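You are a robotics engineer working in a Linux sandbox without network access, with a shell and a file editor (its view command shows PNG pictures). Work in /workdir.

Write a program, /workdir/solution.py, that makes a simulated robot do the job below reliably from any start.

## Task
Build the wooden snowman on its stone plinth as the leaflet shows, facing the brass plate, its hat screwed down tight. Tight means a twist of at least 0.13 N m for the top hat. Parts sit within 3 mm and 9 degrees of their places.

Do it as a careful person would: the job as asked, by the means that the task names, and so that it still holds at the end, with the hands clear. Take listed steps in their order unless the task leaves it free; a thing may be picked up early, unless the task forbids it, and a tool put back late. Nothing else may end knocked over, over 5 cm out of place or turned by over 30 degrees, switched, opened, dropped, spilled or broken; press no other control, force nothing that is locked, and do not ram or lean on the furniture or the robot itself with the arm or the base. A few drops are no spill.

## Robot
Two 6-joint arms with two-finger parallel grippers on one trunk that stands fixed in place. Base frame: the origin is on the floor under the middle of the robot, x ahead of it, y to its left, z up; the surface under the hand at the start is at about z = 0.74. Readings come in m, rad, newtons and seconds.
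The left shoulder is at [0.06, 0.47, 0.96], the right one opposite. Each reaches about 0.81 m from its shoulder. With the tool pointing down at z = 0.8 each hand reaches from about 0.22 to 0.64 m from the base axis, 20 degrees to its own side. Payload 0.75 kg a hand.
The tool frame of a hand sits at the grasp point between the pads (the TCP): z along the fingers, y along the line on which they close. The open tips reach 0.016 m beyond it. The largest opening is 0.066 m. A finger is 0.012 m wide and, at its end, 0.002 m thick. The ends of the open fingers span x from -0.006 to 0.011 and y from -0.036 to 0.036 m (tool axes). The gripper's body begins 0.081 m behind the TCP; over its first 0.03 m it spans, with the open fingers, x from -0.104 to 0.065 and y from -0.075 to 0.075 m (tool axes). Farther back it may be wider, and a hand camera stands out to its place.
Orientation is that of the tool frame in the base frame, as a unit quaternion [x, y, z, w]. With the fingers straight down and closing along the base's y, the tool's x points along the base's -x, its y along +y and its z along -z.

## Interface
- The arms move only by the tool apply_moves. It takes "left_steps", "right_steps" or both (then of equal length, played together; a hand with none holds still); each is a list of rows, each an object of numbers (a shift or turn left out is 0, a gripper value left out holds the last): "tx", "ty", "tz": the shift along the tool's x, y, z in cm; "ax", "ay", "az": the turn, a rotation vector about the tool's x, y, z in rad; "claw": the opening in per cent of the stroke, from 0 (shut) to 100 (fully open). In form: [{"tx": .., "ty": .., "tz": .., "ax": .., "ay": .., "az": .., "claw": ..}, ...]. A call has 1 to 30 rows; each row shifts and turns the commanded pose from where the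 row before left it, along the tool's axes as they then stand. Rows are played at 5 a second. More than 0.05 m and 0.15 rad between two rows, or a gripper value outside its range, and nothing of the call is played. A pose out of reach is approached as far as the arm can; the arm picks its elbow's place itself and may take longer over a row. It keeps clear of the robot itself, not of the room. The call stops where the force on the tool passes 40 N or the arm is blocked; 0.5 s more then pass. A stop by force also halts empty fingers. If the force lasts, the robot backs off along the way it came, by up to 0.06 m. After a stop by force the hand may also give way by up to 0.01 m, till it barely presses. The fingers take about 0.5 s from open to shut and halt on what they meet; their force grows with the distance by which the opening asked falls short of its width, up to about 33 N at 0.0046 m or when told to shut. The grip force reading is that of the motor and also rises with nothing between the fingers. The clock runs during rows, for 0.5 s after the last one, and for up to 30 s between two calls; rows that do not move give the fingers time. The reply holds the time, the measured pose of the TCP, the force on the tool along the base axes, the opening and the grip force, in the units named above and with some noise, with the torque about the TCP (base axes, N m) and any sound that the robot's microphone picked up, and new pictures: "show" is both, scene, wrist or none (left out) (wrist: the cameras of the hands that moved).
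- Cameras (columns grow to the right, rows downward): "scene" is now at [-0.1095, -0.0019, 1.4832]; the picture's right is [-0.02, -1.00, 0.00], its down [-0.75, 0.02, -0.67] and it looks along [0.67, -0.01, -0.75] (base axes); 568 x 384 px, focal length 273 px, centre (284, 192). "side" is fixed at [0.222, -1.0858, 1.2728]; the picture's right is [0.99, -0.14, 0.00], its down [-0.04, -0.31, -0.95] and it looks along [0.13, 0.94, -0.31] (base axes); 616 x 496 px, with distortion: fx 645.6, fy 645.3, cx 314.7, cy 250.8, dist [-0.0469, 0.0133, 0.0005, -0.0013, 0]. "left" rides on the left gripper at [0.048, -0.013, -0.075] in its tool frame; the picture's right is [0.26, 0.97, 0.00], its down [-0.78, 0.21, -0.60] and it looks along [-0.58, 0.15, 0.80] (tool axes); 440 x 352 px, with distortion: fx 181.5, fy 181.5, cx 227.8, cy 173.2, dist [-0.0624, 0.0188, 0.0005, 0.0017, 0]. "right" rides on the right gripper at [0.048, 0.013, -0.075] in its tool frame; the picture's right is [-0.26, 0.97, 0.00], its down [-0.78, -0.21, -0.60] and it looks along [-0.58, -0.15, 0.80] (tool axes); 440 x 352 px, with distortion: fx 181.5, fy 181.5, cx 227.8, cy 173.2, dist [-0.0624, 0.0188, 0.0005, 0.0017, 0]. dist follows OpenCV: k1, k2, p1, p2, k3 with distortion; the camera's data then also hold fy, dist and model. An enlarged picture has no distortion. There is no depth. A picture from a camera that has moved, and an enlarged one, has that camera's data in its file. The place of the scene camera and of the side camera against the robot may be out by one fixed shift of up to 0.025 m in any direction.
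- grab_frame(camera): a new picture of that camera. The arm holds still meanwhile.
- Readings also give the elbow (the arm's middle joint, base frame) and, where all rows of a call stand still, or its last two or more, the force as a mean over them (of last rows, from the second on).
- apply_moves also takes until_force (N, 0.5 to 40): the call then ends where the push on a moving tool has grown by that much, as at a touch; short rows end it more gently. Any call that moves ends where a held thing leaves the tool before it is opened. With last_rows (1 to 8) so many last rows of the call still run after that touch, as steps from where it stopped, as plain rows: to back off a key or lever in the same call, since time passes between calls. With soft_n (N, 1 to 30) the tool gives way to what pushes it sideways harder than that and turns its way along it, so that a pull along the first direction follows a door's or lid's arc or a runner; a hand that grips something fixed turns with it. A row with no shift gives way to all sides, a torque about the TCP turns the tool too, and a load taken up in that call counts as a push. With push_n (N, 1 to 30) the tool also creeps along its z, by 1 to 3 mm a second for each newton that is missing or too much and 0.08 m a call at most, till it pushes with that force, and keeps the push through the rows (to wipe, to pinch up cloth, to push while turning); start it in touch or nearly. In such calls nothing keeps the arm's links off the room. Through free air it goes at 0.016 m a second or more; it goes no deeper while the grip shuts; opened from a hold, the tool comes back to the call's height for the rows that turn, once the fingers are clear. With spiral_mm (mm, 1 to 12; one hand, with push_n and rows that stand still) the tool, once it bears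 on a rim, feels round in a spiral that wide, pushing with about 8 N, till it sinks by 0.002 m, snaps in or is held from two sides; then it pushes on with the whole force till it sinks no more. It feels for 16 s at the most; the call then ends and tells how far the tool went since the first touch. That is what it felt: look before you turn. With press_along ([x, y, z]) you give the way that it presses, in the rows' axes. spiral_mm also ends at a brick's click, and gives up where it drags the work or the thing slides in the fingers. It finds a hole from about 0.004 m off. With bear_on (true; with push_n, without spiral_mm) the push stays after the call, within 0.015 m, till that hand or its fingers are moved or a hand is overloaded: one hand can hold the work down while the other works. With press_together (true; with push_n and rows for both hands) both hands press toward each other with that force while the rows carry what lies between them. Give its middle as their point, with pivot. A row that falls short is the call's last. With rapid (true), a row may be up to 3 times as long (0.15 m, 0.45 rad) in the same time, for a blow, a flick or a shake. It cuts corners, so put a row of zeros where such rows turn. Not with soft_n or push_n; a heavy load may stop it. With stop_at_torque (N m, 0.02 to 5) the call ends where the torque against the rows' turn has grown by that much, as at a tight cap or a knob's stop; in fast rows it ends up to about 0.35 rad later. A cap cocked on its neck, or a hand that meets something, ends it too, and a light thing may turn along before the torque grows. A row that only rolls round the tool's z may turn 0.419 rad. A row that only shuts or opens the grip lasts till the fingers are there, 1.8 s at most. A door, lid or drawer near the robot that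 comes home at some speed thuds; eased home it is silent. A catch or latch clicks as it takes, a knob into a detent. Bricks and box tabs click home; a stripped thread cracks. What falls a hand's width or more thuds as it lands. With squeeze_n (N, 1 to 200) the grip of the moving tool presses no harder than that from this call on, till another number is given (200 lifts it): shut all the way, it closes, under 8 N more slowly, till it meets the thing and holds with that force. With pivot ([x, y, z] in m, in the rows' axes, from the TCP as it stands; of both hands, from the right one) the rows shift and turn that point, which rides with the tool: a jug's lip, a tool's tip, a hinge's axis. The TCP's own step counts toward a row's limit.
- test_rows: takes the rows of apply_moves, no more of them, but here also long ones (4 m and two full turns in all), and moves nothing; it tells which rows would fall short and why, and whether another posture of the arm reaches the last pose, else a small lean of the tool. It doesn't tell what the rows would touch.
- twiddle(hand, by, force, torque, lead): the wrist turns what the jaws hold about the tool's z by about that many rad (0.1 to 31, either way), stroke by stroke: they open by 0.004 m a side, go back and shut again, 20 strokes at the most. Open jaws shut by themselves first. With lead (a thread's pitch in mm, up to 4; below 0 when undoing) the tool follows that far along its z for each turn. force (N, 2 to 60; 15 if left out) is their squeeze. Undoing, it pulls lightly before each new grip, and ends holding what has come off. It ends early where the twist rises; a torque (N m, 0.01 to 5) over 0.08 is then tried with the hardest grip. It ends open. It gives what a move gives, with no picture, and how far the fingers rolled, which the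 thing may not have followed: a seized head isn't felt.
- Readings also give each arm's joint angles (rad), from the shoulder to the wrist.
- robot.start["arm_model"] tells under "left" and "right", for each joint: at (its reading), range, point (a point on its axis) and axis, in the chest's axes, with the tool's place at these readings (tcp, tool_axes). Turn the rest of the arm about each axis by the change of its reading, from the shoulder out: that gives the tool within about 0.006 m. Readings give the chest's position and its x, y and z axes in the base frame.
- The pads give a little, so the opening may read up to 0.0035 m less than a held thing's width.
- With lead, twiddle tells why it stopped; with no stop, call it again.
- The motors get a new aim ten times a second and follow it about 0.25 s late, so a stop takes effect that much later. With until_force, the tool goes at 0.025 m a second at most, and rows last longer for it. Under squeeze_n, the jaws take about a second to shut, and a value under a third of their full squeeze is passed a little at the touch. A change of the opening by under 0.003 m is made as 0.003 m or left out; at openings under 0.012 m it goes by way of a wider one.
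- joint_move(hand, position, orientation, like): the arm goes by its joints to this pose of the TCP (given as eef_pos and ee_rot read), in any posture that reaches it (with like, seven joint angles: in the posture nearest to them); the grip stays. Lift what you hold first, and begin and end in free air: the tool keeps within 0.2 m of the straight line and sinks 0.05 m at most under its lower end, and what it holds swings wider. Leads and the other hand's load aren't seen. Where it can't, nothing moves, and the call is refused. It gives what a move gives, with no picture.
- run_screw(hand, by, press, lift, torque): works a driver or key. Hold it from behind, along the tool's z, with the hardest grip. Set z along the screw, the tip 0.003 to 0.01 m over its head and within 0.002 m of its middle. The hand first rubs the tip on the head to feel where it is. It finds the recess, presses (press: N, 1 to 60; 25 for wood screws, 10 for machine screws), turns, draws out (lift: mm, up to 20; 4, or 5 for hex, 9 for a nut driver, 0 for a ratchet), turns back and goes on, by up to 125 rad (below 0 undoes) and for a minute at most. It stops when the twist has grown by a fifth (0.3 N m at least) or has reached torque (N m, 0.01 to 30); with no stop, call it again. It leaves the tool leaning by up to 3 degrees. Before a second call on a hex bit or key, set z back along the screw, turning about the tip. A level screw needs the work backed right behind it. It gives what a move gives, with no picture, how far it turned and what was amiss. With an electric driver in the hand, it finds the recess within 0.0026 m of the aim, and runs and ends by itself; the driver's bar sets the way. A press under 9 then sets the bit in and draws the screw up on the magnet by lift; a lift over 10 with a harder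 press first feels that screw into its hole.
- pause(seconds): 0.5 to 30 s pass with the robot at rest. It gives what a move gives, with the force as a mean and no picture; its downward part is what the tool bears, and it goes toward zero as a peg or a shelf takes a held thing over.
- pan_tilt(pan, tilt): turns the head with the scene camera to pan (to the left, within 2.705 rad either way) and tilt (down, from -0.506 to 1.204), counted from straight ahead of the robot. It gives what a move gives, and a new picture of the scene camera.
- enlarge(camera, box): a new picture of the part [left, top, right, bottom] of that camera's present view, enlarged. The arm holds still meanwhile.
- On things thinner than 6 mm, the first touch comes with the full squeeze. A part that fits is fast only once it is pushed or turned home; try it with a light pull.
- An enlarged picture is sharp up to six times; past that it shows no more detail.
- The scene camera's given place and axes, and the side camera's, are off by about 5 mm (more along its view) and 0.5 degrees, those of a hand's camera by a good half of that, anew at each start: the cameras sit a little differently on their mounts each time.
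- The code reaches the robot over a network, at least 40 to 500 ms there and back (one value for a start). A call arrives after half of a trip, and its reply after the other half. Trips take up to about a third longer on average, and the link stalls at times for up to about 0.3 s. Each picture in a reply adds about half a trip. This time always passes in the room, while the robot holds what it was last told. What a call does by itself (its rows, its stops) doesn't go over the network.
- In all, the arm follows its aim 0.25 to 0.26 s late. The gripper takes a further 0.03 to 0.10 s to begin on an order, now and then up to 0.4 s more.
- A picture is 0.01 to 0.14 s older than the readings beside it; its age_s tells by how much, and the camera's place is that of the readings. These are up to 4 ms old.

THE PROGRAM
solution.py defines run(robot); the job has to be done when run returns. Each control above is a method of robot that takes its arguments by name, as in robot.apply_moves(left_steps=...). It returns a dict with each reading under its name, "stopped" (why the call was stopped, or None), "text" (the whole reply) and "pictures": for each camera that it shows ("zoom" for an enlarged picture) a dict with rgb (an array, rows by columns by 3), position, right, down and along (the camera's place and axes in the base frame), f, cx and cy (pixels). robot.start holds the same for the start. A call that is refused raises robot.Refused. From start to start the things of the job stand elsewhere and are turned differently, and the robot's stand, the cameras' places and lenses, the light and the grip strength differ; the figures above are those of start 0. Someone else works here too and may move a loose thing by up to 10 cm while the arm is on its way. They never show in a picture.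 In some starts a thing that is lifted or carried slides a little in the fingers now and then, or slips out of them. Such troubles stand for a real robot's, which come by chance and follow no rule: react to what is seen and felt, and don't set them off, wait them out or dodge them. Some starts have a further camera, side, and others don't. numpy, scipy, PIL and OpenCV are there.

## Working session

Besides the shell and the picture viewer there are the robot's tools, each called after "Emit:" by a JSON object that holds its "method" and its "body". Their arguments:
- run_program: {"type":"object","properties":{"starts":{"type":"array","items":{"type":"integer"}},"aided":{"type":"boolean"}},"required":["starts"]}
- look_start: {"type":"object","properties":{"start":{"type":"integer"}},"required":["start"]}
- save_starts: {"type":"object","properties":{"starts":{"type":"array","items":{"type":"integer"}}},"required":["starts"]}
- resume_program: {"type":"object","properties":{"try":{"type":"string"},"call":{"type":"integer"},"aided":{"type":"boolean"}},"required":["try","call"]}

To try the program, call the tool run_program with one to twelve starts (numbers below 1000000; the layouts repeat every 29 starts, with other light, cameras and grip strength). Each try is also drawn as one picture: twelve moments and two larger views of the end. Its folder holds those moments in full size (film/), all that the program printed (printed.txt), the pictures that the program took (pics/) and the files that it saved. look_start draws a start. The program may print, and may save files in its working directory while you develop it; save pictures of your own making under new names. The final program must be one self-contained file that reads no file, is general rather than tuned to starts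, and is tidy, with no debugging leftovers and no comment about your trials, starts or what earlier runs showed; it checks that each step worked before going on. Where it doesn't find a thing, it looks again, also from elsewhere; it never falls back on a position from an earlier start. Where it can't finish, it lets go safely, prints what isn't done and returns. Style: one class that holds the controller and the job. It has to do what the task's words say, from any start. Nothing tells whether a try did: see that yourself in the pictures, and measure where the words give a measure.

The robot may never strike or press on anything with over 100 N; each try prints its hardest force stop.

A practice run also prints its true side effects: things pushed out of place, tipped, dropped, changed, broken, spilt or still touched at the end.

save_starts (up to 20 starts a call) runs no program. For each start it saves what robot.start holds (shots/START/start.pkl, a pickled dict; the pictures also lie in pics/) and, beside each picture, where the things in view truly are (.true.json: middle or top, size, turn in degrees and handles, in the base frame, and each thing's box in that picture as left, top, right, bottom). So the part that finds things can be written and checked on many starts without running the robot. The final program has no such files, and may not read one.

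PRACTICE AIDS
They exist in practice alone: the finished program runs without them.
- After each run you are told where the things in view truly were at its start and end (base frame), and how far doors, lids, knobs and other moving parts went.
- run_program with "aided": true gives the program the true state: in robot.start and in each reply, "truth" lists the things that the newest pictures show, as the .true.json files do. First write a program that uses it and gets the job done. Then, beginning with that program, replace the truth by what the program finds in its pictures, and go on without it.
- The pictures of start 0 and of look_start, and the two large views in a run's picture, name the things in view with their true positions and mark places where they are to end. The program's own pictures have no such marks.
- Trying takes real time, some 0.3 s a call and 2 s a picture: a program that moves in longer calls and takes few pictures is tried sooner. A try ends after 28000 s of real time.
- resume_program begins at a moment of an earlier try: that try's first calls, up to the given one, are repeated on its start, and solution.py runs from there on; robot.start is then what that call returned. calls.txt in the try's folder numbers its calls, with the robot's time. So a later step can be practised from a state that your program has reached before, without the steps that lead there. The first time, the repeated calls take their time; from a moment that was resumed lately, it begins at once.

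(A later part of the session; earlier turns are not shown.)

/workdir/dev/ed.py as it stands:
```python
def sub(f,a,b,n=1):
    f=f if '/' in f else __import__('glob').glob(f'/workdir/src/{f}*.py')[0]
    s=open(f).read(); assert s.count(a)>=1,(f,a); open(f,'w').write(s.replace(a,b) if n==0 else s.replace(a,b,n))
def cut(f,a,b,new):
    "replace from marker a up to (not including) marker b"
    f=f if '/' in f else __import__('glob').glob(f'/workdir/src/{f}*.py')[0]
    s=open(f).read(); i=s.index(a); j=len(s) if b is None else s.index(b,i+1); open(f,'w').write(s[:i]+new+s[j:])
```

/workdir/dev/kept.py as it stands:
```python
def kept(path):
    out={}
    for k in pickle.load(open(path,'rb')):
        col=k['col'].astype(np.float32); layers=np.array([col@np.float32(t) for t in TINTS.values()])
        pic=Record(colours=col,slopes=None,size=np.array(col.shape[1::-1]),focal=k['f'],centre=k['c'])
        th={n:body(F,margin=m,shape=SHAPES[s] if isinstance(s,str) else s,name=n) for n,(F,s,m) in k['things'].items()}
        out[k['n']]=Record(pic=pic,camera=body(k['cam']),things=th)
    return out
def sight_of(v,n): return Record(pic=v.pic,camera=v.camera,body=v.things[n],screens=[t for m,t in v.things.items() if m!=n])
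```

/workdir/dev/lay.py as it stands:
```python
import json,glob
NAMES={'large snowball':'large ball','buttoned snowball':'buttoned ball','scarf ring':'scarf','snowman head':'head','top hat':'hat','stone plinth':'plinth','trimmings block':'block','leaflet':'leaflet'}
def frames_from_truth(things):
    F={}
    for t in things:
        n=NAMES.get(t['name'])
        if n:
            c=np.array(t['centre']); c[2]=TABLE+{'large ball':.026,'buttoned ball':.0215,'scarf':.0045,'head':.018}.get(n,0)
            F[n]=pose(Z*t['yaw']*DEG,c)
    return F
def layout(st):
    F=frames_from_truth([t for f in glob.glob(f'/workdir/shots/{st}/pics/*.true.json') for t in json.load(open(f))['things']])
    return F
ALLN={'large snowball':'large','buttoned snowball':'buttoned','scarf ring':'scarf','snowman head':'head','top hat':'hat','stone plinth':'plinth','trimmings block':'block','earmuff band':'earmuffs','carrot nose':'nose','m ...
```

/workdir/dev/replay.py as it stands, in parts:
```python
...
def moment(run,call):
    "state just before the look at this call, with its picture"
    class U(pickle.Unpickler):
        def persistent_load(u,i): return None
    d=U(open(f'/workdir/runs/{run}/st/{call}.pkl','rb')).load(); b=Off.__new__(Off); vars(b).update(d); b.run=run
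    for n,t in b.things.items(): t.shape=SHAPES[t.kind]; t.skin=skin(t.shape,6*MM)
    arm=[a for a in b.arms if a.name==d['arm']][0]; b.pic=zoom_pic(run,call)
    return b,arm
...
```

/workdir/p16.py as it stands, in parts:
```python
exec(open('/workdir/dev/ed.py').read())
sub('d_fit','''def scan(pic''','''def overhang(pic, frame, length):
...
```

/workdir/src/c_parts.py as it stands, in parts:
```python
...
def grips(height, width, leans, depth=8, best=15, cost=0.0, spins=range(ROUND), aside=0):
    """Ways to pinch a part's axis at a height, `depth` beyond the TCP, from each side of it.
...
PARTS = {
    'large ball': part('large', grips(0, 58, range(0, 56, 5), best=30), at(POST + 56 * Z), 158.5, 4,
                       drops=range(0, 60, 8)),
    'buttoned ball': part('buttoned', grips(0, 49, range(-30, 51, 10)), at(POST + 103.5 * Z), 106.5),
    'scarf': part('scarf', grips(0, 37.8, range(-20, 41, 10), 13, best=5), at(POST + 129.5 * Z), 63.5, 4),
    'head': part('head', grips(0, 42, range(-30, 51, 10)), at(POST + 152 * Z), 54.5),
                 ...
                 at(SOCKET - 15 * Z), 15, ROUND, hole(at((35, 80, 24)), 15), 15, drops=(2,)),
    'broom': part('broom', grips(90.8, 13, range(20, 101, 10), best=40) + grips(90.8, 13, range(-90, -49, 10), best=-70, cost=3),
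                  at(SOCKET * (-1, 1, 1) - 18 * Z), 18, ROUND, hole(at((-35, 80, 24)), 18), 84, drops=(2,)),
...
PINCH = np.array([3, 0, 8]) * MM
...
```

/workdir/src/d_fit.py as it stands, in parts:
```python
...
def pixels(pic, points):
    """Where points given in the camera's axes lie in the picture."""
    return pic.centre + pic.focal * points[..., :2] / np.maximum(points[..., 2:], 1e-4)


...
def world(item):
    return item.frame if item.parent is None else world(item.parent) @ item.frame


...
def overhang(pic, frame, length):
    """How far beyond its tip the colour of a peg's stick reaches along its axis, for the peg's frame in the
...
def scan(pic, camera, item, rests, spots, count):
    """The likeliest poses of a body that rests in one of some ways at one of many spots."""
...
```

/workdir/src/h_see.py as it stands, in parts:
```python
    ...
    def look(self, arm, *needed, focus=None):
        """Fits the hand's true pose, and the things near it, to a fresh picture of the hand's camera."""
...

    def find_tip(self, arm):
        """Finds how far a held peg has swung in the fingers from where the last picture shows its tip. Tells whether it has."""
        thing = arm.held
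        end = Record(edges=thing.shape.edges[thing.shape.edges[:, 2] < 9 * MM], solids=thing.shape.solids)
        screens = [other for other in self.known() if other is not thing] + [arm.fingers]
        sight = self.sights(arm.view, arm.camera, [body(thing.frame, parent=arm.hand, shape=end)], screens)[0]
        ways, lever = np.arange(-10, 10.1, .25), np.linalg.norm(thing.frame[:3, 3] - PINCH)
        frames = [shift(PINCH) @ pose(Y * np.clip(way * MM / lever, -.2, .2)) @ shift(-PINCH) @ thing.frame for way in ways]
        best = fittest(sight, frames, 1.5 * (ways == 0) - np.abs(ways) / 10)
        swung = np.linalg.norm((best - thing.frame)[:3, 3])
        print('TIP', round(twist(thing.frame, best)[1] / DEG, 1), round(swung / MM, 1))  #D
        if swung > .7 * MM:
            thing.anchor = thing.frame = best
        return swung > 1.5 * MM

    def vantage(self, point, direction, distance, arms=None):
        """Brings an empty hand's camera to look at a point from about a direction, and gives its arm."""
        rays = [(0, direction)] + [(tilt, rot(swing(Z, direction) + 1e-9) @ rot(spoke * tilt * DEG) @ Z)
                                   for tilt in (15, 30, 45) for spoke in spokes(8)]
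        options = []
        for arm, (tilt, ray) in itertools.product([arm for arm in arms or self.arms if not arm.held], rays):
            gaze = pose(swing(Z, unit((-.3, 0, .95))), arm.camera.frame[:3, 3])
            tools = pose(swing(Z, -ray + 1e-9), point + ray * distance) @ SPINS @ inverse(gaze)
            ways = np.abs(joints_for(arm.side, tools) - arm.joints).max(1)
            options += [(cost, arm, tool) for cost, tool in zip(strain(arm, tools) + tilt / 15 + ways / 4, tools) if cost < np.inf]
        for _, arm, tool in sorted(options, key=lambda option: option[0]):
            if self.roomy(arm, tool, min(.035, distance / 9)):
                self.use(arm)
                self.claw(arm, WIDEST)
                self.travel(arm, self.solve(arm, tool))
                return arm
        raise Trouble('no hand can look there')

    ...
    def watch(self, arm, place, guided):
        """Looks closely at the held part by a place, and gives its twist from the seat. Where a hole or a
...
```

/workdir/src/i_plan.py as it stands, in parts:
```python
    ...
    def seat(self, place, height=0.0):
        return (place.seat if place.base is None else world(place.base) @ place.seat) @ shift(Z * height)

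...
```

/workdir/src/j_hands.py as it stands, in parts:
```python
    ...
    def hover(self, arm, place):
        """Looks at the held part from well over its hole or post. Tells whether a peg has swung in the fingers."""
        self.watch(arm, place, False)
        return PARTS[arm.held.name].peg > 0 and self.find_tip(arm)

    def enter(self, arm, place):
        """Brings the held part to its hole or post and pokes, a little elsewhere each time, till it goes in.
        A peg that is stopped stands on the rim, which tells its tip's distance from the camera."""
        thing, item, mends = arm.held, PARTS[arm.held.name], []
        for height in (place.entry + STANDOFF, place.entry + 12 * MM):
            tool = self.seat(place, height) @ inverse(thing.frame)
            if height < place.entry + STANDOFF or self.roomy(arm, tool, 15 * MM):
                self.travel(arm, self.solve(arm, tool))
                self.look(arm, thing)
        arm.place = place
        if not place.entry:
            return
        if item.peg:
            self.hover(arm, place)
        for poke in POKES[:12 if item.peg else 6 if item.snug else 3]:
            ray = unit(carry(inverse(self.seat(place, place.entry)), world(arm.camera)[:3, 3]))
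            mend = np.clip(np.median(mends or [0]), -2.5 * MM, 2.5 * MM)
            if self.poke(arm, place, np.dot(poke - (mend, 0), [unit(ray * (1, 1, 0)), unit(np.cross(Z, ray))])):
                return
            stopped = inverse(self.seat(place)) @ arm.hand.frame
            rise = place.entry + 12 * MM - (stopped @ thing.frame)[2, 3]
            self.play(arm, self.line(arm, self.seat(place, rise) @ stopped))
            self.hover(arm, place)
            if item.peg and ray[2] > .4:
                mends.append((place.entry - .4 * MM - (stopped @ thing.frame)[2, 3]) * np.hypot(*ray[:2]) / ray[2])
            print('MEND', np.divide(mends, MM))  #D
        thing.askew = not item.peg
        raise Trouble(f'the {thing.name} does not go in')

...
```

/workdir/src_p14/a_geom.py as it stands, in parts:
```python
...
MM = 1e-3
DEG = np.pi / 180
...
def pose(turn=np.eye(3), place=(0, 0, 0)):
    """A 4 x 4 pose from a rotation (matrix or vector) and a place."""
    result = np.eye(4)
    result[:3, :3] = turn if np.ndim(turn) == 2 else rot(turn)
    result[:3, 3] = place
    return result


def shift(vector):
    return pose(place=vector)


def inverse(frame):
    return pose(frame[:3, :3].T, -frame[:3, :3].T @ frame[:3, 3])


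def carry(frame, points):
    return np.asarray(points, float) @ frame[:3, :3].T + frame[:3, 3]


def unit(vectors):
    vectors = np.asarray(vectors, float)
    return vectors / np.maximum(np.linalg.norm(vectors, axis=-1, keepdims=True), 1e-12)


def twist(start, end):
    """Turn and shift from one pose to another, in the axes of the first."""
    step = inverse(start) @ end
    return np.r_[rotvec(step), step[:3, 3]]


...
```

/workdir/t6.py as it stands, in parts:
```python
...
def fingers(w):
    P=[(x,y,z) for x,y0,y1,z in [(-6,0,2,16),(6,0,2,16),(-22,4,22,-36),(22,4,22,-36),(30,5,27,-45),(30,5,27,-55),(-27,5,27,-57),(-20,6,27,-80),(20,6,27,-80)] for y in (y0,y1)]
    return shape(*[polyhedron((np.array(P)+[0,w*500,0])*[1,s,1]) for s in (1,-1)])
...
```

```bash
cd /workdir && cat src/d_fit.py src/h_tsurvey.py
```

```text
# ---------------------------------------------------------------- laying shapes over pictures

def lens_picture(rgb, focal, centre, told):
    """An undistorted picture with its lens, and its tints' slopes for the edge search."""
    colours = cv2.GaussianBlur(np.asarray(rgb, np.float32), (0, 0), .8)
    layers = np.array([colours @ np.float32(tint) for tint in TINTS.values()])
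    return Record(colours=colours, slopes=np.stack(np.gradient(layers, axis=(2, 1)), axis=-1),
                  size=np.array(colours.shape[1::-1]), focal=focal, centre=centre, told=told)


def picture(raw):
    axes = Rotation.from_matrix(np.array([raw['right'], raw['down'], raw['along']]).T).as_matrix()
    return lens_picture(raw['rgb'], raw['f'], np.array([raw['cx'], raw['cy']]) - .5, pose(axes, raw['position']))


def shrunk(pic, factor):
    small = cv2.resize(pic.colours, None, fx=1 / factor, fy=1 / factor, interpolation=cv2.INTER_AREA)
    return lens_picture(small, pic.focal / factor, (pic.centre + .5) / factor - .5, pic.told)


def blanked(pic, camera, solids):
    """A picture without the edges that lie on some solids."""
    mask = np.ones(pic.size[::-1], np.float32)
    for item in solids:
        corners = carry(inverse(camera), item.facets.reshape(-1, 3))
        if corners[:, 2].min() > .02:
            cv2.fillConvexPoly(mask, cv2.convexHull(np.int32(pixels(pic, corners))), 0)
    return Record(**{**vars(pic), 'slopes': pic.slopes * cv2.erode(mask, np.ones((3, 3)))[..., None]})


def pixels(pic, points):
    """Where points given in the camera's axes lie in the picture."""
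    return pic.centre + pic.focal * points[..., :2] / np.maximum(points[..., 2:], 1e-4)


def doubt(turn=0.0, slide=0.0):
    """The covariance of a pose from its deviations about and along its own axes, in degrees and mm."""
    return np.diag(np.r_[np.ones(3) * turn * DEG, np.ones(3) * slide * MM] ** 2)


def loosen(item, spread):
    """Lets the next fit move a body from where it is by about this spread."""
    sizes, axes = np.linalg.eigh(spread)
    keep = sizes > 1e-14
    item.spread, item.modes, item.amounts = spread, axes[:, keep] * np.sqrt(sizes[keep]), np.zeros(keep.sum())
    return item


def about(frame, spread):
    """A spread about a frame that is given in a body's axes, as a spread of the body's own pose."""
    turn = frame[:3, :3]
    lever = np.block([[turn, 0 * turn], [np.cross(frame[:3, 3], turn.T).T, turn]])
    return lever @ spread @ lever.T


def body(frame, spread=doubt(), parent=None, margin=.4 * MM, **more):
    """A pose to be fitted; with a parent, it rides on that body. Edges within its margin don't count."""
    return loosen(Record(frame=frame.copy(), parent=parent, margin=margin, lost=False, amiss=False, trust=1, **more), spread)


def world(item):
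    return item.frame if item.parent is None else world(item.parent) @ item.frame


def lineage(item):
    return [] if item is None else [item] + lineage(item.parent)


def crossed(points, rays, lengths, solids, margin):
    """Which of the rays from some points cross one of the solids, grown by the margin."""
    result = np.zeros(len(points), bool)
    for item in solids:
        offsets = item.middle - points
        near = np.flatnonzero((offsets ** 2).sum(1) - (offsets * rays).sum(1) ** 2 < (item.radius + margin) ** 2)
        if len(near):
            height = points[near] @ item.planes[:, :3].T + item.planes[:, 3] - margin
            rate = rays[near] @ item.planes[:, :3].T
            reach = -height / np.where(np.abs(rate) < 1e-9, 1e-9, rate)
            enter = np.where(rate < 0, reach, 0).max(1)
            leave = np.where(rate >= 0, reach, np.inf).min(1)
            result[near] |= (leave > np.maximum(enter, 2 * MM)) & (enter < lengths[near])
    return result


def hidden(points, eye, solids, margin):
    """Which points have one of the solids between them and the eye."""
    return crossed(points, unit(eye - points), np.linalg.norm(eye - points, axis=1), solids, margin)


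def outline(sight, spacing=4):
    """The visible edge samples of a sighted shape: points, pixels, outward normals and tints."""
    camera, frame = world(sight.camera), world(sight.body)
    edges, eye = sight.body.shape.edges, carry(inverse(frame), camera[:3, 3])
    rays = unit(eye - edges[:, :3])
    first, second = (edges[:, 3:6] * rays).sum(1), (edges[:, 6:9] * rays).sum(1)
    keep = np.choose(edges[:, 9].astype(int), [first * second < 0, np.minimum(first, second) > .15, first > .25])
    edges, first, second = edges[keep], first[keep, None], second[keep, None]
    relative = inverse(camera) @ frame
    normals = ((edges[:, 6:9] * first - edges[:, 3:6] * second) * np.sign(first)) @ relative[:3, :3].T
    points = carry(relative, edges[:, :3])
    places = pixels(sight.pic, points)
    inside = np.flatnonzero((points[:, 2] > .01) & (places > 3).all(1) & (places < sight.pic.size - 4).all(1))
    cells = (places[inside] // spacing) @ (1, 1000) + edges[inside, 10] * 1e6
    keep = inside[np.unique(cells, return_index=True)[1]]
    own = sight.body.shape.solids
    keep = keep[~hidden(edges[keep, :3], eye, own, -.3 * MM)]
    for tint in {item.tint for item in own} & {'dark', 'red', 'green'}:
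        rims = keep[(edges[keep, 9] == RIM) & (edges[keep, 10] == TINT_NAMES.index(tint))]
        alike = [item for item in own if item.tint == tint]
        keep = np.setdiff1d(keep, rims[crossed(edges[rims, :3], unit(edges[rims, :3] - eye), np.ones(len(rims)), alike, 0)])
    for other in sight.screens:
        to_other = inverse(world(other)) @ frame
        keep = keep[~hidden(carry(to_other, edges[keep, :3]), carry(to_other, eye), other.shape.solids, other.margin)]
    return Record(points=edges[keep, :3], places=places[keep], normals=unit(normals[keep, :2]),
                  tints=edges[keep, 10].astype(int))


def agreement(pic, line, places):
    """How well an outline lies on edges of its tints, for many trials of its pixel places (samples x 2 x trials)."""
    scores, weights = np.zeros(places.shape[2], np.float32), np.where(line.tints == 0, .5, 1)
    for tint in np.unique(line.tints):
        rows = line.tints == tint
        slope = cv2.remap(pic.slopes[tint], places[rows, 0], places[rows, 1], cv2.INTER_LINEAR, borderMode=cv2.BORDER_REPLICATE)
        slope = -(slope @ np.float32(line.normals[rows, :, None]))[..., 0]
        slope = np.maximum(slope, 0) if tint else np.abs(slope)
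        scores += weights[rows][0] * (slope / (slope + 6)).sum(0)
    return scores / weights.sum()


def nearest_edges(pic, line, reach):
    """For each sample, the offset along its normal to the likeliest edge, and that edge's weight."""
    steps = np.arange(-reach - 2, reach + 3)
    along = line.normals[:, ::-1] * (1, -1)
    profile = 0
    for aside in (-1.3, 0, 1.3):
        places = np.float32((line.places + aside * along)[:, None] + steps[:, None] * line.normals[:, None])
        profile = profile + cv2.remap(pic.colours, places, None, cv2.INTER_LINEAR, borderMode=cv2.BORDER_REPLICATE) / 3
    change, tints = (profile[:, :-2] - profile[:, 2:]) / 2, np.array(list(TINTS.values()))[line.tints]
    slope = np.where(line.tints[:, None] == 0, np.sqrt((change ** 2).mean(-1)), (change * tints[:, None]).sum(-1))
    before, here, after = slope[:, :-2], slope[:, 1:-1], slope[:, 2:]
    weight = np.where((here > before) & (here >= after) & (here > 1.5), here / (np.abs(here) + 5), 0)
    best = (weight * np.exp(-(steps[2:-2] / (reach + 1)) ** 2)).argmax(1)
    before, here, after, weight = (a[np.arange(len(best)), best] for a in (before, here, after, weight))
    return steps[2:-2][best] + .5 * (after - before) / np.maximum(2 * here - before - after, 1e-6), weight


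def blur(sight, line):
    """By how many pixels the samples may miss their edges, as the shapes are not exact."""
    depth = carry(inverse(world(sight.camera)) @ world(sight.body), line.points)[:, 2]
    return np.hypot(1, sight.pic.focal * .15 * MM / depth)


def pixel_rates(sight, line, bodies):
    """How the samples move in the picture with each mode of the bodies: samples x 2 x modes."""
    camera = world(sight.camera)
    points = carry(world(sight.body), line.points)
    seen = carry(inverse(camera), points)
    lens = (camera[:3, :2].T - (seen[:, :2] / seen[:, 2:])[..., None] * camera[:3, 2]) * sight.pic.focal / seen[:, 2:, None]
    columns = []
    for item in bodies:
        sign = sum(item is b for b in lineage(sight.body)) - sum(item is b for b in lineage(sight.camera))
        frame = world(item)
        turns, slides = (frame[:3, :3] @ item.modes[:3]).T, (frame[:3, :3] @ item.modes[3:]).T
        columns.append(sign * (np.cross(turns, (points - frame[:3, 3])[:, None]) + slides))
    return lens @ np.concatenate(columns, axis=1).transpose(0, 2, 1)


def nudge(bodies, amounts):
    for item in bodies:
        own, amounts = np.split(amounts, [len(item.amounts)])
        item.amounts = item.amounts + own
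        item.frame = moved(item.frame, item.modes @ own)


def guesses(sights, bodies, trials, count=1):
    """Tries a grid of the deviations that move the outlines in one picture most, and gives the best few."""
    lines = [outline(sight) for sight in sights]
    total = sum(len(line.points) for line in lines)
    if total < 12:
        return []
    every = 1 + total // 200
    rates = np.vstack([pixel_rates(sight, line, bodies) for sight, line in zip(sights, lines)])[::every]
    line = Record(**{name: np.concatenate([getattr(one, name) for one in lines])[::every] for name in vars(lines[0])})
    _, sizes, modes = np.linalg.svd(rates.reshape(-1, rates.shape[2]) / np.sqrt(len(rates)), full_matrices=False)
    sizes, modes, pitch = 2.7 * sizes[:3], modes[:3], 1.5
    while np.prod(2 * (sizes // pitch) + 1) > trials:
        pitch *= 1.1
    steps = np.stack(np.meshgrid(*[np.arange(-(size // pitch), size // pitch + 1) for size in sizes]), -1).reshape(-1, len(sizes))
    grid = (steps * pitch * 2.7 / np.maximum(sizes, 1e-9)) @ modes
    pic = sights[0].pic
    if pitch > 2.2:
        soft = [cv2.GaussianBlur(layer, (0, 0), pitch / 2.5) * np.sqrt(pitch / 2) for layer in pic.slopes]
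        pic = Record(slopes=np.array(soft), size=pic.size)
    score = agreement(pic, line, np.float32(line.places[:, :, None]) + np.float32(rates) @ np.float32(grid.T))
    score, best = score - .004 * (grid ** 2).sum(1), []
    while len(best) < count and score.max() > -1:
        best.append(grid[score.argmax()])
        score[np.abs(steps - steps[score.argmax()]).max(1) < 3] = -1
    return best


def search(sights, bodies, trials=6000):
    for amounts in guesses(sights, bodies, trials):
        nudge(bodies, amounts)


def refine(sights, bodies, reaches=(6, 4, 2, 2)):
    """Fits the bodies to the edges of all sights; notes each sight's support and each body's spread.

    Each outline may also be a little too wide or too narrow as a whole; most so where a strong colour bleeds."""
    count = sum(len(item.amounts) for item in bodies)
    for reach in reaches:
        rates, offsets, weights = [np.zeros((0, count + len(sights)))], [[]], [[]]
        for sight, own in zip(sights, np.eye(len(sights))):
            line = outline(sight)
            sight.count, sight.support = len(line.points), 0.0
            if sight.count:
                offset, weight = nearest_edges(sight.pic, line, reach)
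                noise, bleeds = blur(sight, line), np.isin(np.take(TINT_NAMES, line.tints), ('red', 'green'))
                sight.support = np.mean((weight > .3) & (offset > -1.2 * noise) & (offset < 1.2 * noise + bleeds))
                across = (line.normals[:, None] @ pixel_rates(sight, line, bodies))[:, 0] / noise[:, None]
                rates.append(np.hstack([across, np.outer(.25 + .4 * bleeds, own)]))
                offsets.append(offset / noise)
                weights.append(weight * sight.body.trust)
        rates, offsets, weights = np.vstack(rates), np.concatenate(offsets), np.concatenate(weights)
        amounts = np.concatenate([item.amounts for item in bodies] + [np.zeros(len(sights))])
        step = np.zeros(len(amounts))
        for scale in np.geomspace(reach, max(.5, reach / 5), 5):
            trust = weights / (1 + ((offsets - rates @ step) / scale) ** 2) ** 2
            information = rates.T @ (rates * trust[:, None]) + np.eye(len(amounts))
            step = np.linalg.solve(information, rates.T @ (trust * offsets) - amounts)
        nudge(bodies, step)
    spread, start = np.linalg.inv(information), 0
    for item in bodies:
        end = start + len(item.amounts)
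        item.spread, start = item.modes @ spread[start:end, start:end] @ item.modes.T, end


def merit(sight):
    """The samples of an outline that lie on an edge, less those that don't."""
    line = outline(sight, 2)
    if not len(line.points):
        return 0.0
    offset, weight = nearest_edges(sight.pic, line, 2)
    return (weight / (1 + (offset / blur(sight, line)) ** 2) - .25).sum()


def refind(sight, fingers):
    """Seeks a body anew as far as it can sway, and takes a new pose if that fits clearly better.
    As a slide along its axis shifts few of its edges, those slides are all tried, too."""
    item, best = sight.body, (merit(sight) + 2 + .03 * sight.count, dict(vars(sight.body)))
    start, wide, bare = item.frame, item.spread + item.sway, Record(**{**vars(sight), 'screens': fingers})
    notes = [round(best[0], 1)]  #D
    loosen(item, wide)
    for frame in [moved(start, item.modes @ amounts) for amounts in guesses([bare], [item], 15000, 3)] + [None]:
        item.frame = slid(sight, best[1]['frame'], 3.5 * np.sqrt(wide[5, 5])) if frame is None else frame
        loosen(item, wide)
        item.amounts = np.linalg.lstsq(item.modes, twist(start, item.frame), rcond=None)[0]
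        refine([bare], [item], (4, 2))
        refine([sight], [item], (2,))
        best = max(best, (merit(sight), dict(vars(item), anchor=item.frame)), key=lambda option: option[0])
        notes.append((round(merit(sight), 1), twist(start, item.frame)[[0, 1, 3, 4, 5]] / [DEG, DEG, MM, MM, MM], frame is None))  #D
    print('      refind', item.name, *notes)  #D
    vars(item).update(best[1])


def fittest(sight, frames, bonus=0.0):
    merits = []
    for sight.body.frame in frames:
        merits.append(merit(sight))
    return frames[np.argmax(np.add(merits, bonus))]


def slid(sight, frame, reach):
    return fittest(sight, [frame @ shift(Z * step) for step in np.linspace(-reach, reach, 1 + int(2 * reach / MM))])


def turn_to_fit(sight, period, trust=0.0):
    """Gives a body the best of its turns about its axis; those a period apart look alike.
    Its present turn counts as so many good samples."""
    turns = np.arange(-period / 2, period / 2, 5 * DEG)
    sight.body.frame = fittest(sight, [sight.body.frame @ pose(Z * turn) for turn in turns],
                               trust * np.exp(-(turns / (15 * DEG)) ** 2))
    refine([sight], [loosen(sight.body, doubt(3 * Z, .3 * (X + Y)))], (3, 2))


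def overhang(pic, frame, length):
    """How far beyond its tip the colour of a peg's stick reaches along its axis, for the peg's frame in the
    camera's axes; None if the stick's end isn't plain to see."""
    heights = np.arange(min(length - 1 * MM, 12 * MM), -14 * MM, -.1 * MM)
    places = pixels(pic, carry(frame, Z * heights[:, None]))
    colours = np.sqrt(cv2.remap(pic.colours, np.float32(places[None]), None, cv2.INTER_LINEAR, borderMode=cv2.BORDER_REPLICATE)[0] + 5)
    change = np.linalg.norm(colours - np.median(colours[:40], axis=0), axis=1)
    first = np.argmax(change > 2.2)
    if first < 40 or not ((places[first] > 2) & (places[first] < pic.size - 3)).all():
        return None
    middle = np.argmax(change > change[first:first + 12].max() / 2)
    slope = unit(frame[:3, 3]) @ -frame[:3, 2]
    return -heights[middle] - (2.2 * slope / np.sqrt(1 - slope ** 2)) * MM


def scan(pic, camera, item, rests, spots, count):
    """The likeliest poses of a body that rests in one of some ways at one of many spots."""
    to_camera, sight = inverse(world(camera)), Record(pic=pic, camera=camera, body=item, screens=[])
    scores, cells = np.zeros((len(rests), len(spots))), (spots[:, :2] // .2) @ (1, 100)
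    for cell in np.unique(cells):
        inside = np.flatnonzero(cells == cell)
        middle = spots[inside].mean(0)
        offsets = np.float32((spots[inside] - middle) @ to_camera[:3, :3].T)
        for row, rest in enumerate(rests):
            item.frame = shift(middle) @ rest
            line = outline(sight, 2)
            if len(line.points) > 8:
                line = Record(**{name: values[::1 + len(values) // 70] for name, values in vars(line).items()})
                points = np.float32(carry(to_camera @ item.frame, line.points))
                scores[row, inside] = agreement(pic, line, np.float32(pixels(pic, points[:, None] + offsets)).swapaxes(1, 2))
    frames = []
    while len(frames) < count and scores.max() > 0:
        row, spot = np.unravel_index(scores.argmax(), scores.shape)
        frames.append(shift(spots[spot]) @ rests[row])
        alike = np.linalg.norm(rests[:, :3, :3] - rests[row, :3, :3], axis=(1, 2)) < .8
        scores[np.ix_(alike, np.linalg.norm(spots - spots[spot], axis=1) < 15 * MM)] = 0
    return frames
    # ------------------------------------------------------------ finding things

    def panorama(self):
        """A sharp picture of the table from the head, pieced together from enlarged ones at one brightness."""
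        raw = self.note(self.robot.pan_tilt(pan=0, tilt=.95))['pictures']['scene']
        whole, zoom = picture(raw), 4
        corners = pixels(whole, carry(inverse(whole.told), cuboid((.15, .8), (-.56, .56), (TABLE, TABLE + .19))))
        low, high = np.maximum(corners.min(0), 0).astype(int), np.minimum(corners.max(0), whole.size).astype(int)
        step = whole.size // zoom
        canvas = np.zeros((*(zoom * (high - low))[::-1], 3), np.float32)
        starts = [np.linspace(first, last - size, int(np.ceil((last - first) / size))).astype(int).tolist()
                  for first, last, size in zip(low, high, step)]
        for left, top in itertools.product(*starts):
            box = [left, top, left + int(step[0]), top + int(step[1])]
            tile = np.float32(self.robot.enlarge(camera='scene', box=box)['pictures']['zoom']['rgb'])
            small = cv2.resize(tile, tuple(step.tolist()), interpolation=cv2.INTER_AREA)
            gain = np.median((raw['rgb'][top:box[3], left:box[2]] + 1.0) / (small + 1), axis=(0, 1))
            (x, y), (width, height) = zoom * ((left, top) - low), zoom * step
            canvas[y:y + height, x:x + width] = cv2.resize(tile, (width, height)) * gain
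        return lens_picture(canvas, whole.focal * zoom, (whole.centre + .5 - low) * zoom - .5, whole.told)

    def seek(self, pic, camera, thing, middle, reach):
        """Searches a picture for a lost thing, with all that rides on it, on the table around a point."""
        riders = [other for other in self.things.values() if any(item is thing for item in lineage(other))]
        probe = body(np.eye(4), shape=shape(*[placed(other.shape, inverse(world(thing)) @ world(other)) for other in riders]))
        big = thing.name not in PARTS
        pitch = (6 if big else 3) * MM
        spots = np.stack(np.meshgrid(*[np.arange(at_ - size, at_ + size, pitch) for at_, size in zip(middle, reach)], 0), -1).reshape(-1, 3)
        taken = self.solids()[len(TRUNK):]
        spots = spots[gaps(spots + Z * (TABLE + 10 * MM), taken) > 10 * MM]
        turns = range(-135, -44, 3) if thing.kind == 'leaflet' else range(0, 360, 6) if big else (0, 30, 60)
        rests = np.array([standing(thing.kind, 0, 0, turn * DEG) for turn in turns])
        scale = pic.focal / np.linalg.norm(world(camera)[:3, 3] - (*middle, TABLE))
        sight = Record(pic=pic, camera=camera, body=probe, screens=self.known())
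        before, results = (camera.frame, camera.spread * (camera is self.head)), []
        coarse = blanked(shrunk(pic, max(1, .8 * pitch * scale)), world(camera), taken)
        for probe.frame in scan(coarse, camera, probe, rests, spots, 12):
            camera.frame = before[0]
            bodies = [loosen(probe, doubt(2 * Z * big, (4, 4, 0))), loosen(camera, before[1])]
            search([sight], [probe])
            refine([sight], bodies)
            if not big:
                turn_to_fit(sight, 2 * np.pi / PARTS[thing.name].turns)
            results.append((sight.support * (sight.count > 15), probe.frame, camera.frame, camera.spread))
            if results[-1][0] > .9:
                break
        print('seek', thing.name, [round(float(r[0]), 2) for r in results])  #D
        support, frame, *fitted = max(results, key=lambda result: result[0], default=(0, None))
        camera.frame, camera.spread = fitted if support > .65 else before
        if support > .65:
            thing.frame, thing.parent, thing.lost = frame, None, False
            self.attach(thing, None, ON_TABLE)
            thing.spread = doubt((1 if big else 4) * Z, (1.5, 1.5, 0))

    def bare_table(self, pic):
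        """The spots around which the head camera sees nothing but table."""
        spots = np.stack(np.meshgrid(np.arange(.26, .56, .02), np.arange(-.34, .35, .02), TABLE), -1).reshape(-1, 3)
        around = np.vstack([spokes(24) * radius for radius in (.01, .025, .04, .055)])
        places = pixels(pic, carry(inverse(world(self.head)), spots[:, None] + around))
        columns, rows = np.moveaxis(np.clip(np.rint(places), 0, pic.size - 1).astype(int), -1, 0)
        colours = np.log(pic.colours[rows, columns] + 10)
        even = np.ptp(colours, axis=1).max(1) < .25
        plain = np.abs(colours.mean(1) - np.median(colours[even], axis=(0, 1))).max(1) < .2 if even.any() else even
        vacated = [(*thing.frame[:2, 3], TABLE) for thing in self.known() if thing.name in PARTS and thing.parent is None]
        return np.vstack([spots[even & plain], *vacated])

    def survey(self):
        """Parks the arms, checks in the head camera's view what stands on the table, and seeks what is lost."""
        for arm in self.arms:
            self.park(arm)
        pic = self.panorama()
        if self.head is None:
            self.head = body(pic.told, about(pose(pic.told[:3, :3].T), doubt((.4, .4, 0), (0, 0, 14))))
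        else:
            loosen(self.head, doubt(.1, 2))
            standing_things = [thing for thing in self.known() if thing.parent is None]
            for name in self.match(pic, self.head, self.head, standing_things):
                self.things[name].lost = True
        for thing in list(self.things.values()) * 2:
            thing.amiss = False
            if thing.lost:
                self.seek(pic, self.head, thing, *((.72, 0), (.16, .35)) if thing.kind == 'leaflet' else ((.45, 0), (.25, .5)))
        self.bare = np.vstack([self.bare, self.bare_table(pic)])

    def seek_by_hand(self, thing):
        """Seeks a lost thing with a hand's camera: around its last place, and then all over the table."""
        last = [thing.frame[:2, 3]] if thing.frame[:2, 3].any() else []
        for middle in last + [(x, y) for y in (0, .25, -.25) for x in (.52, .33)]:
            try:
                arm = self.vantage(np.r_[middle, TABLE], Z, .34)
            except Trouble:
                continue
            self.look(arm)
            self.seek(self.snap(arm), arm.camera, thing, middle, (.14, .16))
            if not thing.lost:
                return
        raise Trouble(f'the {thing.name} is nowhere to be seen')
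```

```bash
cd /workdir && cat t37.py t38.py dev/replay.py load.py dev/ed.py t26.py t28.py; ls runs | tail -30
```

```text
exec(open('/workdir/load.py').read()); exec(open('/workdir/dev/replay.py').read())
import re,builtins,collections
P=builtins.print
def print(*a,**k): pass
res=collections.defaultdict(list)
for run in sys.argv[1:]:
    L=[l for l in open(f'/workdir/runs/{run}/log.txt').read().split('\n') if not l.startswith(('   joints','      refind'))]; calls=[]
    num=lambda ls:[int(m.group(1)) for x in ls for m in [re.match(r'  \[\d+ c(\d+)\]',x)] if m]
    for i,l in enumerate(L):
        if l.startswith('in hand'): calls.append((num(L[i-2:i])[-1:]+num(L[i:i+8])[:3], 'MISS' if any(x.startswith('MEND') for x in L[i:i+20]) else 'ok'))
    for cs,tag in calls:
        row=[]
        for c in cs:
            b,arm=moment(run,c)
            if not arm.held or not PARTS[arm.held.name].peg: break
            for t in b.things.values(): t.misses=0
            try: b.look(arm,arm.held)
            except Trouble: continue
            F=inverse(world(arm.camera))@world(arm.held); o=overhang(b.pic,F,PARTS[arm.held.name].peg); row.append('  - ' if o is None else '%4.1f'%(o/MM)); al=np.degrees(np.arccos(unit(F[:3,3])@-F[:3,2])); k=arm.held.kind
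        if row: res[k].append(f'{run[1:3]}_{run[9:]}@{cs[0]} a{al:.0f} '+' '.join(row)+' '+tag)
for k,v in res.items(): P(k); P('\n'.join('   '+x for x in v))
exec(open('/workdir/load.py').read()); exec(open('/workdir/dev/replay.py').read())
import re,builtins
P=builtins.print
def print(*a,**k): pass
for run,lo,hi in [('038_start43',798,860),('036_start41',602,690),('036_start40',293,335)]:
    row=[]
    for c in sorted(int(os.path.basename(f)[:-4]) for f in glob.glob(f'/workdir/runs/{run}/st/*.pkl')):
        if lo<=c<=hi:
            b,arm=moment(run,c)
            if not arm.held: continue
            for t in b.things.values(): t.misses=0
            try: b.look(arm,arm.held)
            except Trouble: continue
            F=inverse(world(arm.camera))@world(arm.held); o=overhang(b.pic,F,PARTS[arm.held.name].peg); h=twist(b.seat(arm.place),world(arm.held))[5]/MM-18 if arm.place else 99
            row.append(f'{c}(h{h:.0f}):'+('-' if o is None else '%.1f'%(o/MM)))
    P(run,' '.join(row))
import json,pickle,os,time,sys
from PIL import Image
np.set_printoptions(precision=2, suppress=True, linewidth=200)
exec(open('/workdir/dev/hooks.py').read().split('LOG=')[0])
class Off(Builder):
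    def show(s,sights):
        s.last=sights
        if s.loud: print('     ',' '.join(f"{getattr(x.body,'name','fing').replace(' ','')[:6]}:{x.count}/{x.support:.2f}" for x in sights if getattr(x,'count',0)>8))
    loud=False
    def snap(s,arm,focus=None): return s.pic
def offline(run,state,start):
    b=Off.__new__(Off); vars(b).update(pickle.load(open(glob.glob(f'/workdir/runs/{run}/state_{state}.pkl')[0],'rb'))); b.run=run
    st=pickle.load(open(f'/workdir/shots/{start}/start.pkl','rb'))
    for n,t in b.things.items(): t.shape=SHAPES[t.kind]
    for a in b.arms:
        a.lens=picture(st['pictures'][a.name]); a.nominal=inverse(tool_at(a.side,read_joints(st,a.name)))@a.lens.told
    return b
def feed(b,arm,n,width=None):
    E=[int(l.split()[0]) for l in open(f'/workdir/runs/{b.run}/calls.txt') if l.split()[3]=='enlarge']
    f=sorted(glob.glob(f'/workdir/runs/{b.run}/pics/*_zoom.json'),key=lambda x:int(os.path.basename(x).split('_')[0]))[E.index(n)]; raw=json.load(open(f)); raw['rgb']=np.array(Image.open(f[:-4]+'png').convert('RGB'))
    b.pic=picture(raw); j=joints_for(arm.side,b.pic.told@inverse(arm.nominal))
    arm.spread=arm.spread+np.linalg.norm(j-arm.joints)*np.diag(np.r_[[.004]*6,[.001]*3]**2); arm.joints=j; arm.hand.frame=b.true_tool(arm,j)
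    if width: arm.width=width
    return b.pic
def moment(run,call):
    "state just before the look at this call, with its picture"
    class U(pickle.Unpickler):
        def persistent_load(u,i): return None
    d=U(open(f'/workdir/runs/{run}/st/{call}.pkl','rb')).load(); b=Off.__new__(Off); vars(b).update(d); b.run=run
    for n,t in b.things.items(): t.shape=SHAPES[t.kind]; t.skin=skin(t.shape,6*MM)
    arm=[a for a in b.arms if a.name==d['arm']][0]; b.pic=zoom_pic(run,call)
    return b,arm
def zoom_pic(run,n):
    E=[int(l.split()[0]) for l in open(f'/workdir/runs/{run}/calls.txt') if l.split()[3]=='enlarge']
    f=sorted(glob.glob(f'/workdir/runs/{run}/pics/*_zoom.json'),key=lambda x:int(os.path.basename(x).split('_')[0]))[E.index(n)]; raw=json.load(open(f)); raw['rgb']=np.array(Image.open(f[:-4]+'png').convert('RGB'))
    return picture(raw)
import glob
exec(compile(''.join(open(f).read() for f in sorted(glob.glob('/workdir/src/*.py'))),'src','exec'))
for f in ('/workdir/dev/tools.py','/workdir/dev/lay.py','/workdir/dev/kept.py'): exec(compile(open(f).read(),f,'exec'))
Builder.show=lambda s,x:None; Builder.dump=lambda s,x:None
import traceback
def sub(f,a,b,n=1):
    f=f if '/' in f else __import__('glob').glob(f'/workdir/src/{f}*.py')[0]
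    s=open(f).read(); assert s.count(a)>=1,(f,a); open(f,'w').write(s.replace(a,b) if n==0 else s.replace(a,b,n))
def cut(f,a,b,new):
    "replace from marker a up to (not including) marker b"
    f=f if '/' in f else __import__('glob').glob(f'/workdir/src/{f}*.py')[0]
    s=open(f).read(); i=s.index(a); j=len(s) if b is None else s.index(b,i+1); open(f,'w').write(s[:i]+new+s[j:])
exec(open('load.py').read()); exec(open('dev/replay.py').read())
import sys
def scene(st,move=None):
    b=Off.__new__(Off); b.robot=Record(start=pickle.load(open(f'shots/{st}/start.pkl','rb')))
    Builder.__init__(b,b.robot); F=layout(st)
    for n,f in F.items():
        t=b.things[n]; t.frame=shift(Z*2*MM*(n=='plinth'))@f; t.lost=False; b.attach(t,None,ON_TABLE)
    if move: b.things['plinth'].frame=shift(move[:2]+(0,))@b.things['plinth'].frame@pose(Z*move[2]*DEG)
    sp=np.stack(np.meshgrid(np.arange(.26,.56,.02),np.arange(-.3,.3,.02),TABLE),-1).reshape(-1,3); b.bare=sp
    return b
def study(st,move=None):
    b=scene(st,move); out=[]
    if b.things['plinth'].lost or b.things['block'].lost: return
    for n in PARTS:
        t=b.things[n]
        if not t.lost:
            try: b.choose_grip(t); out.append(f'{LAST[2]:.1f}{LAST[3][0]}{LAST[4]:.0f}')
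            except Trouble as e: out.append('NONE')
        else: out.append('?')
        g=b.goal(t); t.lost=False; t.parent=g.base; t.frame=g.seat; t.bed=g.entry
        if n=='hat':
            try: b.choose_stroke(t); out.append(f'S{LAST[1]:.1f}')
            except Trouble: out.append('SNONE')
    import builtins; builtins.print(st,' '.join(f'{o:>8}' for o in out),flush=True)
def print(*a):
    global LAST; LAST=a
if __name__=='__main__':
    for st in eval(sys.argv[1]): study(st,eval(sys.argv[2]) if len(sys.argv)>2 else None)
exec(open('t27.py').read().split('for st,name')[0])
import builtins
def print(*a):
    global LAST; LAST=a
for st in eval(sys.argv[1]):
    b=scene(st,eval(sys.argv[2]) if len(sys.argv)>2 else None); t0=time.time(); out=[]
    for n in list(PARTS)[:9]:
        for t in b.known():
            m=t.name in PARTS and t.parent is None and b.choose_mover(t)
            if m:
                b.choose_grip(m); p=min(m.places,key=lambda p:p.ahead.min()); out.append(f'[{m.name} for {t.name} {LAST[2]:.1f} {p.seat[:2,3]}]'); m.frame=p.seat; m.parent=p.base; m.bed=p.entry; m.sake=None
        t=b.things[n]
        if not t.lost:
            try: b.choose_grip(t); out.append(f'{LAST[2]:.1f}{LAST[3][0]}{LAST[4]:.0f}')
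            except Trouble as e: out.append('NONE')
        g=b.goal(t); t.lost=False; t.parent=g.base; t.frame=g.seat; t.bed=g.entry
    builtins.print(st,*out,[round(float(b.way_costs(b.things[n]).min()),1) for n in ('tree','broom')],round(time.time()-t0),flush=True)
026_start2
027_start2
028_start2
029_start2
030_start2
031_start2
032_start0
032_start1
032_start11
032_start12
032_start15
032_start18
032_start4
032_start7
032_start8
033_start3
034_start3
035_start12
035_start2
035_start5
035_start7
036_start30
036_start36
036_start40
036_start41
037_start41
038_start30
038_start32
038_start40
038_start43
```

```bash
cd /workdir && cat > p17.py <<'EOF'
exec(open('/workdir/dev/ed.py').read())
cut('h_see','    def find_tip(self, arm):','    def vantage(','''    def find_tip(self, arm):
        """Finds how far the held broom has swung in the fingers from where the last picture shows its tip.
        Tells whether it has."""
        broom, to_camera = arm.held, inverse(arm.camera.frame)
        beyond = overhang(arm.view, to_camera @ broom.frame)
        print('TIP', beyond and round(beyond / MM, 1))  #D
        if beyond is None or abs(beyond) < 2 * MM:
            return False
        ray = unit(carry(to_camera @ broom.frame, -Z * beyond))
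        frames = [shift(PINCH) @ pose(Y * angle) @ shift(-PINCH) @ broom.frame for angle in np.linspace(-.2, .2, 201)]
        broom.anchor = broom.frame = max(frames, key=lambda frame: unit((to_camera @ frame)[:3, 3]) @ ray)
        return True

''')
cut('d_fit','def overhang(','def scan(','''def overhang(pic, frame):
    """How far beyond its tip the colour of a long stick reaches along its axis, for the stick's frame in the
    camera's axes; None if its end isn't plain to see."""
    heights = np.arange(20, -24, -.1) * MM
    places = pixels(pic, carry(frame, Z * heights[:, None]))
    colours = cv2.remap(pic.colours, np.float32(places[None]), None, cv2.INTER_LINEAR, borderMode=cv2.BORDER_REPLICATE)[0]
    shades = np.sqrt(colours + 5)
    change = np.linalg.norm(shades - np.median(shades[:60], axis=0), axis=1)
    first = np.argmax(change > 2.2)
    if first < 60 or not ((places[first] > 2) & (places[first] < pic.size - 3)).all():
        return None
    middle = np.argmax(change > change[first:first + 12].max() / 2)
    slope = unit(frame[:3, 3]) @ -frame[:3, 2]
    return -heights[middle] - (2.2 * slope / np.sqrt(1 - slope ** 2)) * MM


''')
sub('j_hands','''        """Looks at the held part from well over its hole or post. Tells whether a peg has swung in the fingers."""
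        self.watch(arm, place, False)
        return PARTS[arm.held.name].peg > 0 and self.find_tip(arm)
''','''        """Looks at the held part from well over its hole or post. Tells whether it has swung in the fingers."""
        self.watch(arm, place, False)
        return arm.held.kind == 'broom' and self.find_tip(arm)
''')
sub('j_hands','''        if item.peg:
            self.hover(arm, place)
        for poke''','''        if thing.kind == 'broom':
            self.hover(arm, place)
        for poke''')
sub('j_hands','''            self.hover(arm, place)
            if item.peg and ray[2] > .4:
''','''            if self.hover(arm, place):
                mends = []
            elif item.peg and ray[2] > .4:
''')
sub('c_parts',"grips(90.8, 13, range(20, 101, 10), best=40) + grips(90.8, 13, range(-90, -49, 10), best=-70, cost=3),",
 "grips(90.8, 13, (20, 30, 40), best=35) + grips(90.8, 13, range(50, 101, 10), best=40, cost=1)\n                  + grips(90.8, 13, range(-90, -49, 10), best=-70, cost=3),")
EOF
python3 p17.py && cat > t39.py <<'EOF'
exec(open('/workdir/load.py').read()); exec(open('/workdir/dev/replay.py').read())
import re,builtins
P=builtins.print
def print(*a,**k): pass
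for run in sorted(os.listdir('runs')):
    if run<'035' or not os.path.isdir(f'runs/{run}/st'): continue
    row=[]
    for c in sorted(int(os.path.basename(f)[:-4]) for f in glob.glob(f'/workdir/runs/{run}/st/*.pkl')):
        try: b,arm=moment(run,c)
        except Exception as e: continue
        if not arm.held or arm.held.kind!='broom' or not arm.place: continue
        h=twist(b.seat(arm.place),world(arm.held))[5]/MM-18
        if h<3: continue
        for t in b.things.values(): t.misses=0
        try: b.look(arm,arm.held)
        except Trouble: continue
        F=inverse(world(arm.camera))@world(arm.held); o=overhang(b.pic,F); f0=arm.held.frame
        sw=b.find_tip(arm)
        row.append(f'{c}(h{h:.0f}):'+('-' if o is None else '%.1f'%(o/MM))+(' SW%.1f'%(twist(f0,arm.held.frame)[1]/DEG) if sw else ''))
    P(run,' '.join(row),flush=True)
EOF
timeout 550 python3 t39.py
```

```text
036_start30 
036_start36 1116(h3):- 1118(h3):-
036_start40 738(h6):- 744(h3):- 750(h10):- 752(h5):- 764(h5):- 766(h7):- 768(h5):- 770(h5):- 774(h9):- 776(h5):- 782(h9):- 786(h4):- 788(h3):- 794(h6):- 796(h6):- 802(h8):- 808(h3):- 818(h6):- 822(h4):- 834(h7):- 836(h6):- 838(h4):- 854(h4):- 862(h6):- 864(h5):- 872(h3):- 882(h5):- 884(h7):- 898(h6):- 908(h7):- 932(h4):- 946(h8):- 950(h4):- 952(h4):- 964(h8):- 966(h5):- 976(h4):- 978(h4):- 988(h7):- 990(h4):- 992(h4):- 1004(h8):- 1006(h4):- 1008(h3):- 1022(h7):- 1024(h5):- 1026(h3):- 1036(h6):- 1038(h6):- 1040(h4):- 1042(h5):- 1048(h3):- 1054(h7):- 1058(h3):- 1066(h9):- 1070(h4):- 1074(h4):- 1082(h7):- 1086(h5):- 1100(h9):- 1102(h5):- 1104(h4):- 1106(h4):- 1114(h5):- 1138(h6):- 1140(h3):- 1146(h5):- 1148(h5):- 1152(h3):- 1154(h3):- 1160(h5):- 1164(h4):- 1172(h7):- 1174(h5):- 1176(h4):- 1178(h4):- 1180(h4):- 1182(h3):- 1188(h4):- 1190(h6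):- 1192(h5):- 1198(h4):- 1200(h5):- 1202(h5):- 1218(h4):- 1220(h3):- 1228(h6):- 1230(h8):- 1240(h4):- 1250(h4):- 1256(h4):- 1258(h3):- 1268(h8):- 1270(h5):- 1278(h7):-
036_start41 608(h5):0.3 616(h5):6.0 SW0.0 618(h5):6.5 SW0.0 620(h4):6.5 SW0.0 622(h3):5.6 SW0.0 632(h7):7.1 SW0.0 634(h4):7.0 SW0.0 646(h5):7.9 SW0.0 648(h4):7.7 SW0.0 650(h3):8.2 SW0.0 656(h8):9.2 SW0.0 658(h4):9.0 SW0.0 662(h3):8.6 SW0.0 670(h8):11.0 SW0.1 672(h4):9.4 SW0.0 684(h7):11.8 SW0.1 686(h4):11.4 SW0.1 696(h7):10.3 SW0.1 698(h3):10.0 SW0.1 706(h8):10.4 SW0.1 708(h4):10.9 SW0.1 718(h6):10.6 SW0.1 720(h4):11.1 SW0.1 722(h3):10.9 SW0.1 728(h9):9.8 SW0.0 730(h8):10.9 SW0.1 740(h8):10.9 SW0.1 742(h5):10.9 SW0.1 754(h8):13.4 SW0.1 771(h4):12.3 SW0.1 779(h3):11.1 SW0.1 781(h3):10.8 SW0.1 787(h5):10.4 SW0.0 797(h7):10.5 SW0.0 799(h4):7.5 SW0.0 801(h4):8.2 SW0.0 811(h6):11.3 SW0.1 813(h4):12.5 SW0.1 815(h4):12.8 SW0.1 821(h8):11.7 SW0.1 823(h4):12.4 SW0.1 825(h3):13.9 SW0.1 837(h8):11.2 SW0.1 839(h5):11.2 SW0.1 841(h3):13.4 SW0.1 847(h10):12.8 SW0.1 859(h8):13.5 SW0.1 861(h4):12.8 SW0.1 865(h4):13.7 SW0.1 873(h8):12.0 SW0.1 875(h4):12.5 SW0.1 877(h3):14.1 SW0.1 887(h8):12.5 SW0.1 889(h5):13.0 SW0.1 891(h4):14.5 SW0.1 893(h4):14.5 SW0.1 899(h3):14.6 SW0.1 905(h6):13.4 SW0.1 915(h6):15.9 SW0.1 917(h4):16.3 SW0.1 925(h7):15.2 SW0.1 941(h5):14.7 SW0.1 943(h4):15.1 SW0.1 951(h5):14.3 SW0.1 953(h4):- 963(h7):16.3 SW0.1 965(h5):16.4 SW0.1 967(h4):16.8 SW0.1 975(h5):17.0 SW0.1 977(h4):- 979(h3):- 981(h3):- 991(h6):- 1001(h6):- 1003(h4):- 1011(h8):- 1013(h4):- 1027(h7):- 1033(h3):- 1041(h8):- 1043(h3):- 1051(h10):- 1053(h5):- 1063(h7):- 1069(h3):- 1079(h11):- 1093(h8):- 1109(h3):- 1113(h3):- 1121(h5):- 1131(h4):- 1139(h8):- 1141(h4):- 1149(h5):- 1157(h6):- 1159(h4):- 1161(h4):- 1169(h6):- 1179(h5):- 1191(h10):-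 1209(h11):- 1215(h3):- 1219(h4):- 1227(h11):- 1231(h4):- 1245(h9):- 1247(h5):- 1249(h3):- 1255(h9):- 1257(h4):- 1259(h4):- 1273(h9):- 1275(h4):- 1285(h9):- 1302(h4):- 1304(h3):- 1306(h3):- 1318(h8):- 1320(h4):- 1322(h6):- 1324(h5):- 1330(h3):- 1336(h4):- 1346(h7):- 1348(h4):- 1350(h3):- 1352(h3):- 1364(h10):- 1366(h5):- 1380(h6):- 1384(h3):- 1398(h8):- 1400(h4):- 1414(h6):- 1416(h3):- 1424(h7):- 1426(h4):- 1436(h7):- 1438(h3):- 1452(h4):- 1454(h5):- 1456(h3):- 1458(h3):- 1468(h6):- 1470(h6):- 1472(h4):- 1480(h5):- 1498(h6):- 1500(h4):- 1506(h5):- 1508(h4):- 1510(h4):- 1518(h9):- 1520(h4):- 1536(h6):- 1538(h6):- 1540(h5):- 1554(h10):- 1556(h5):- 1564(h7):- 1566(h4):- 1568(h4):- 1570(h3):- 1584(h7):-
037_start41 
038_start30 
038_start32 487(h4):- 491(h3):-
038_start40 
038_start43 805(h4):1.0 813(h6):6.4 SW0.6 815(h5):5.4 SW0.6 817(h4):5.6 SW0.6 823(h5):10.9 SW1.1 825(h5):8.1 SW0.8 831(h6):7.9 SW0.8 841(h6):11.3 SW1.1 843(h5):10.9 SW1.1 845(h3):11.1 SW1.1 851(h6):12.3 SW1.3 853(h4):12.6 SW1.3 861(h6):15.1 SW1.5 863(h4):15.0 SW1.5 871(h5):17.4 SW1.8 873(h4):- 881(h5):- 883(h4):- 891(h6):- 893(h4):- 895(h3):- 897(h3):- 909(h6):- 911(h4):- 913(h3):- 915(h3):- 925(h6):- 927(h4):- 935(h3):- 943(h6):- 965(h4):- 973(h7):- 975(h7):- 977(h3):- 989(h7):- 991(h4):- 995(h4):- 1003(h6):- 1005(h4):- 1007(h4):- 1009(h4):- 1015(h7):- 1017(h5):- 1025(h8):- 1029(h4):- 1041(h8):- 1049(h3):- 1059(h6):- 1061(h4):- 1065(h3):- 1067(h3):- 1077(h7):- 1079(h6):- 1087(h6):- 1089(h4):- 1097(h7):- 1099(h3):- 1101(h3):- 1107(h7):- 1109(h5):- 1125(h7):- 1147(h3):- 1149(h3):- 1161(h7):- 1163(h3):- 1165(h4):- 1183(h7):- 1185(h5):-
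```

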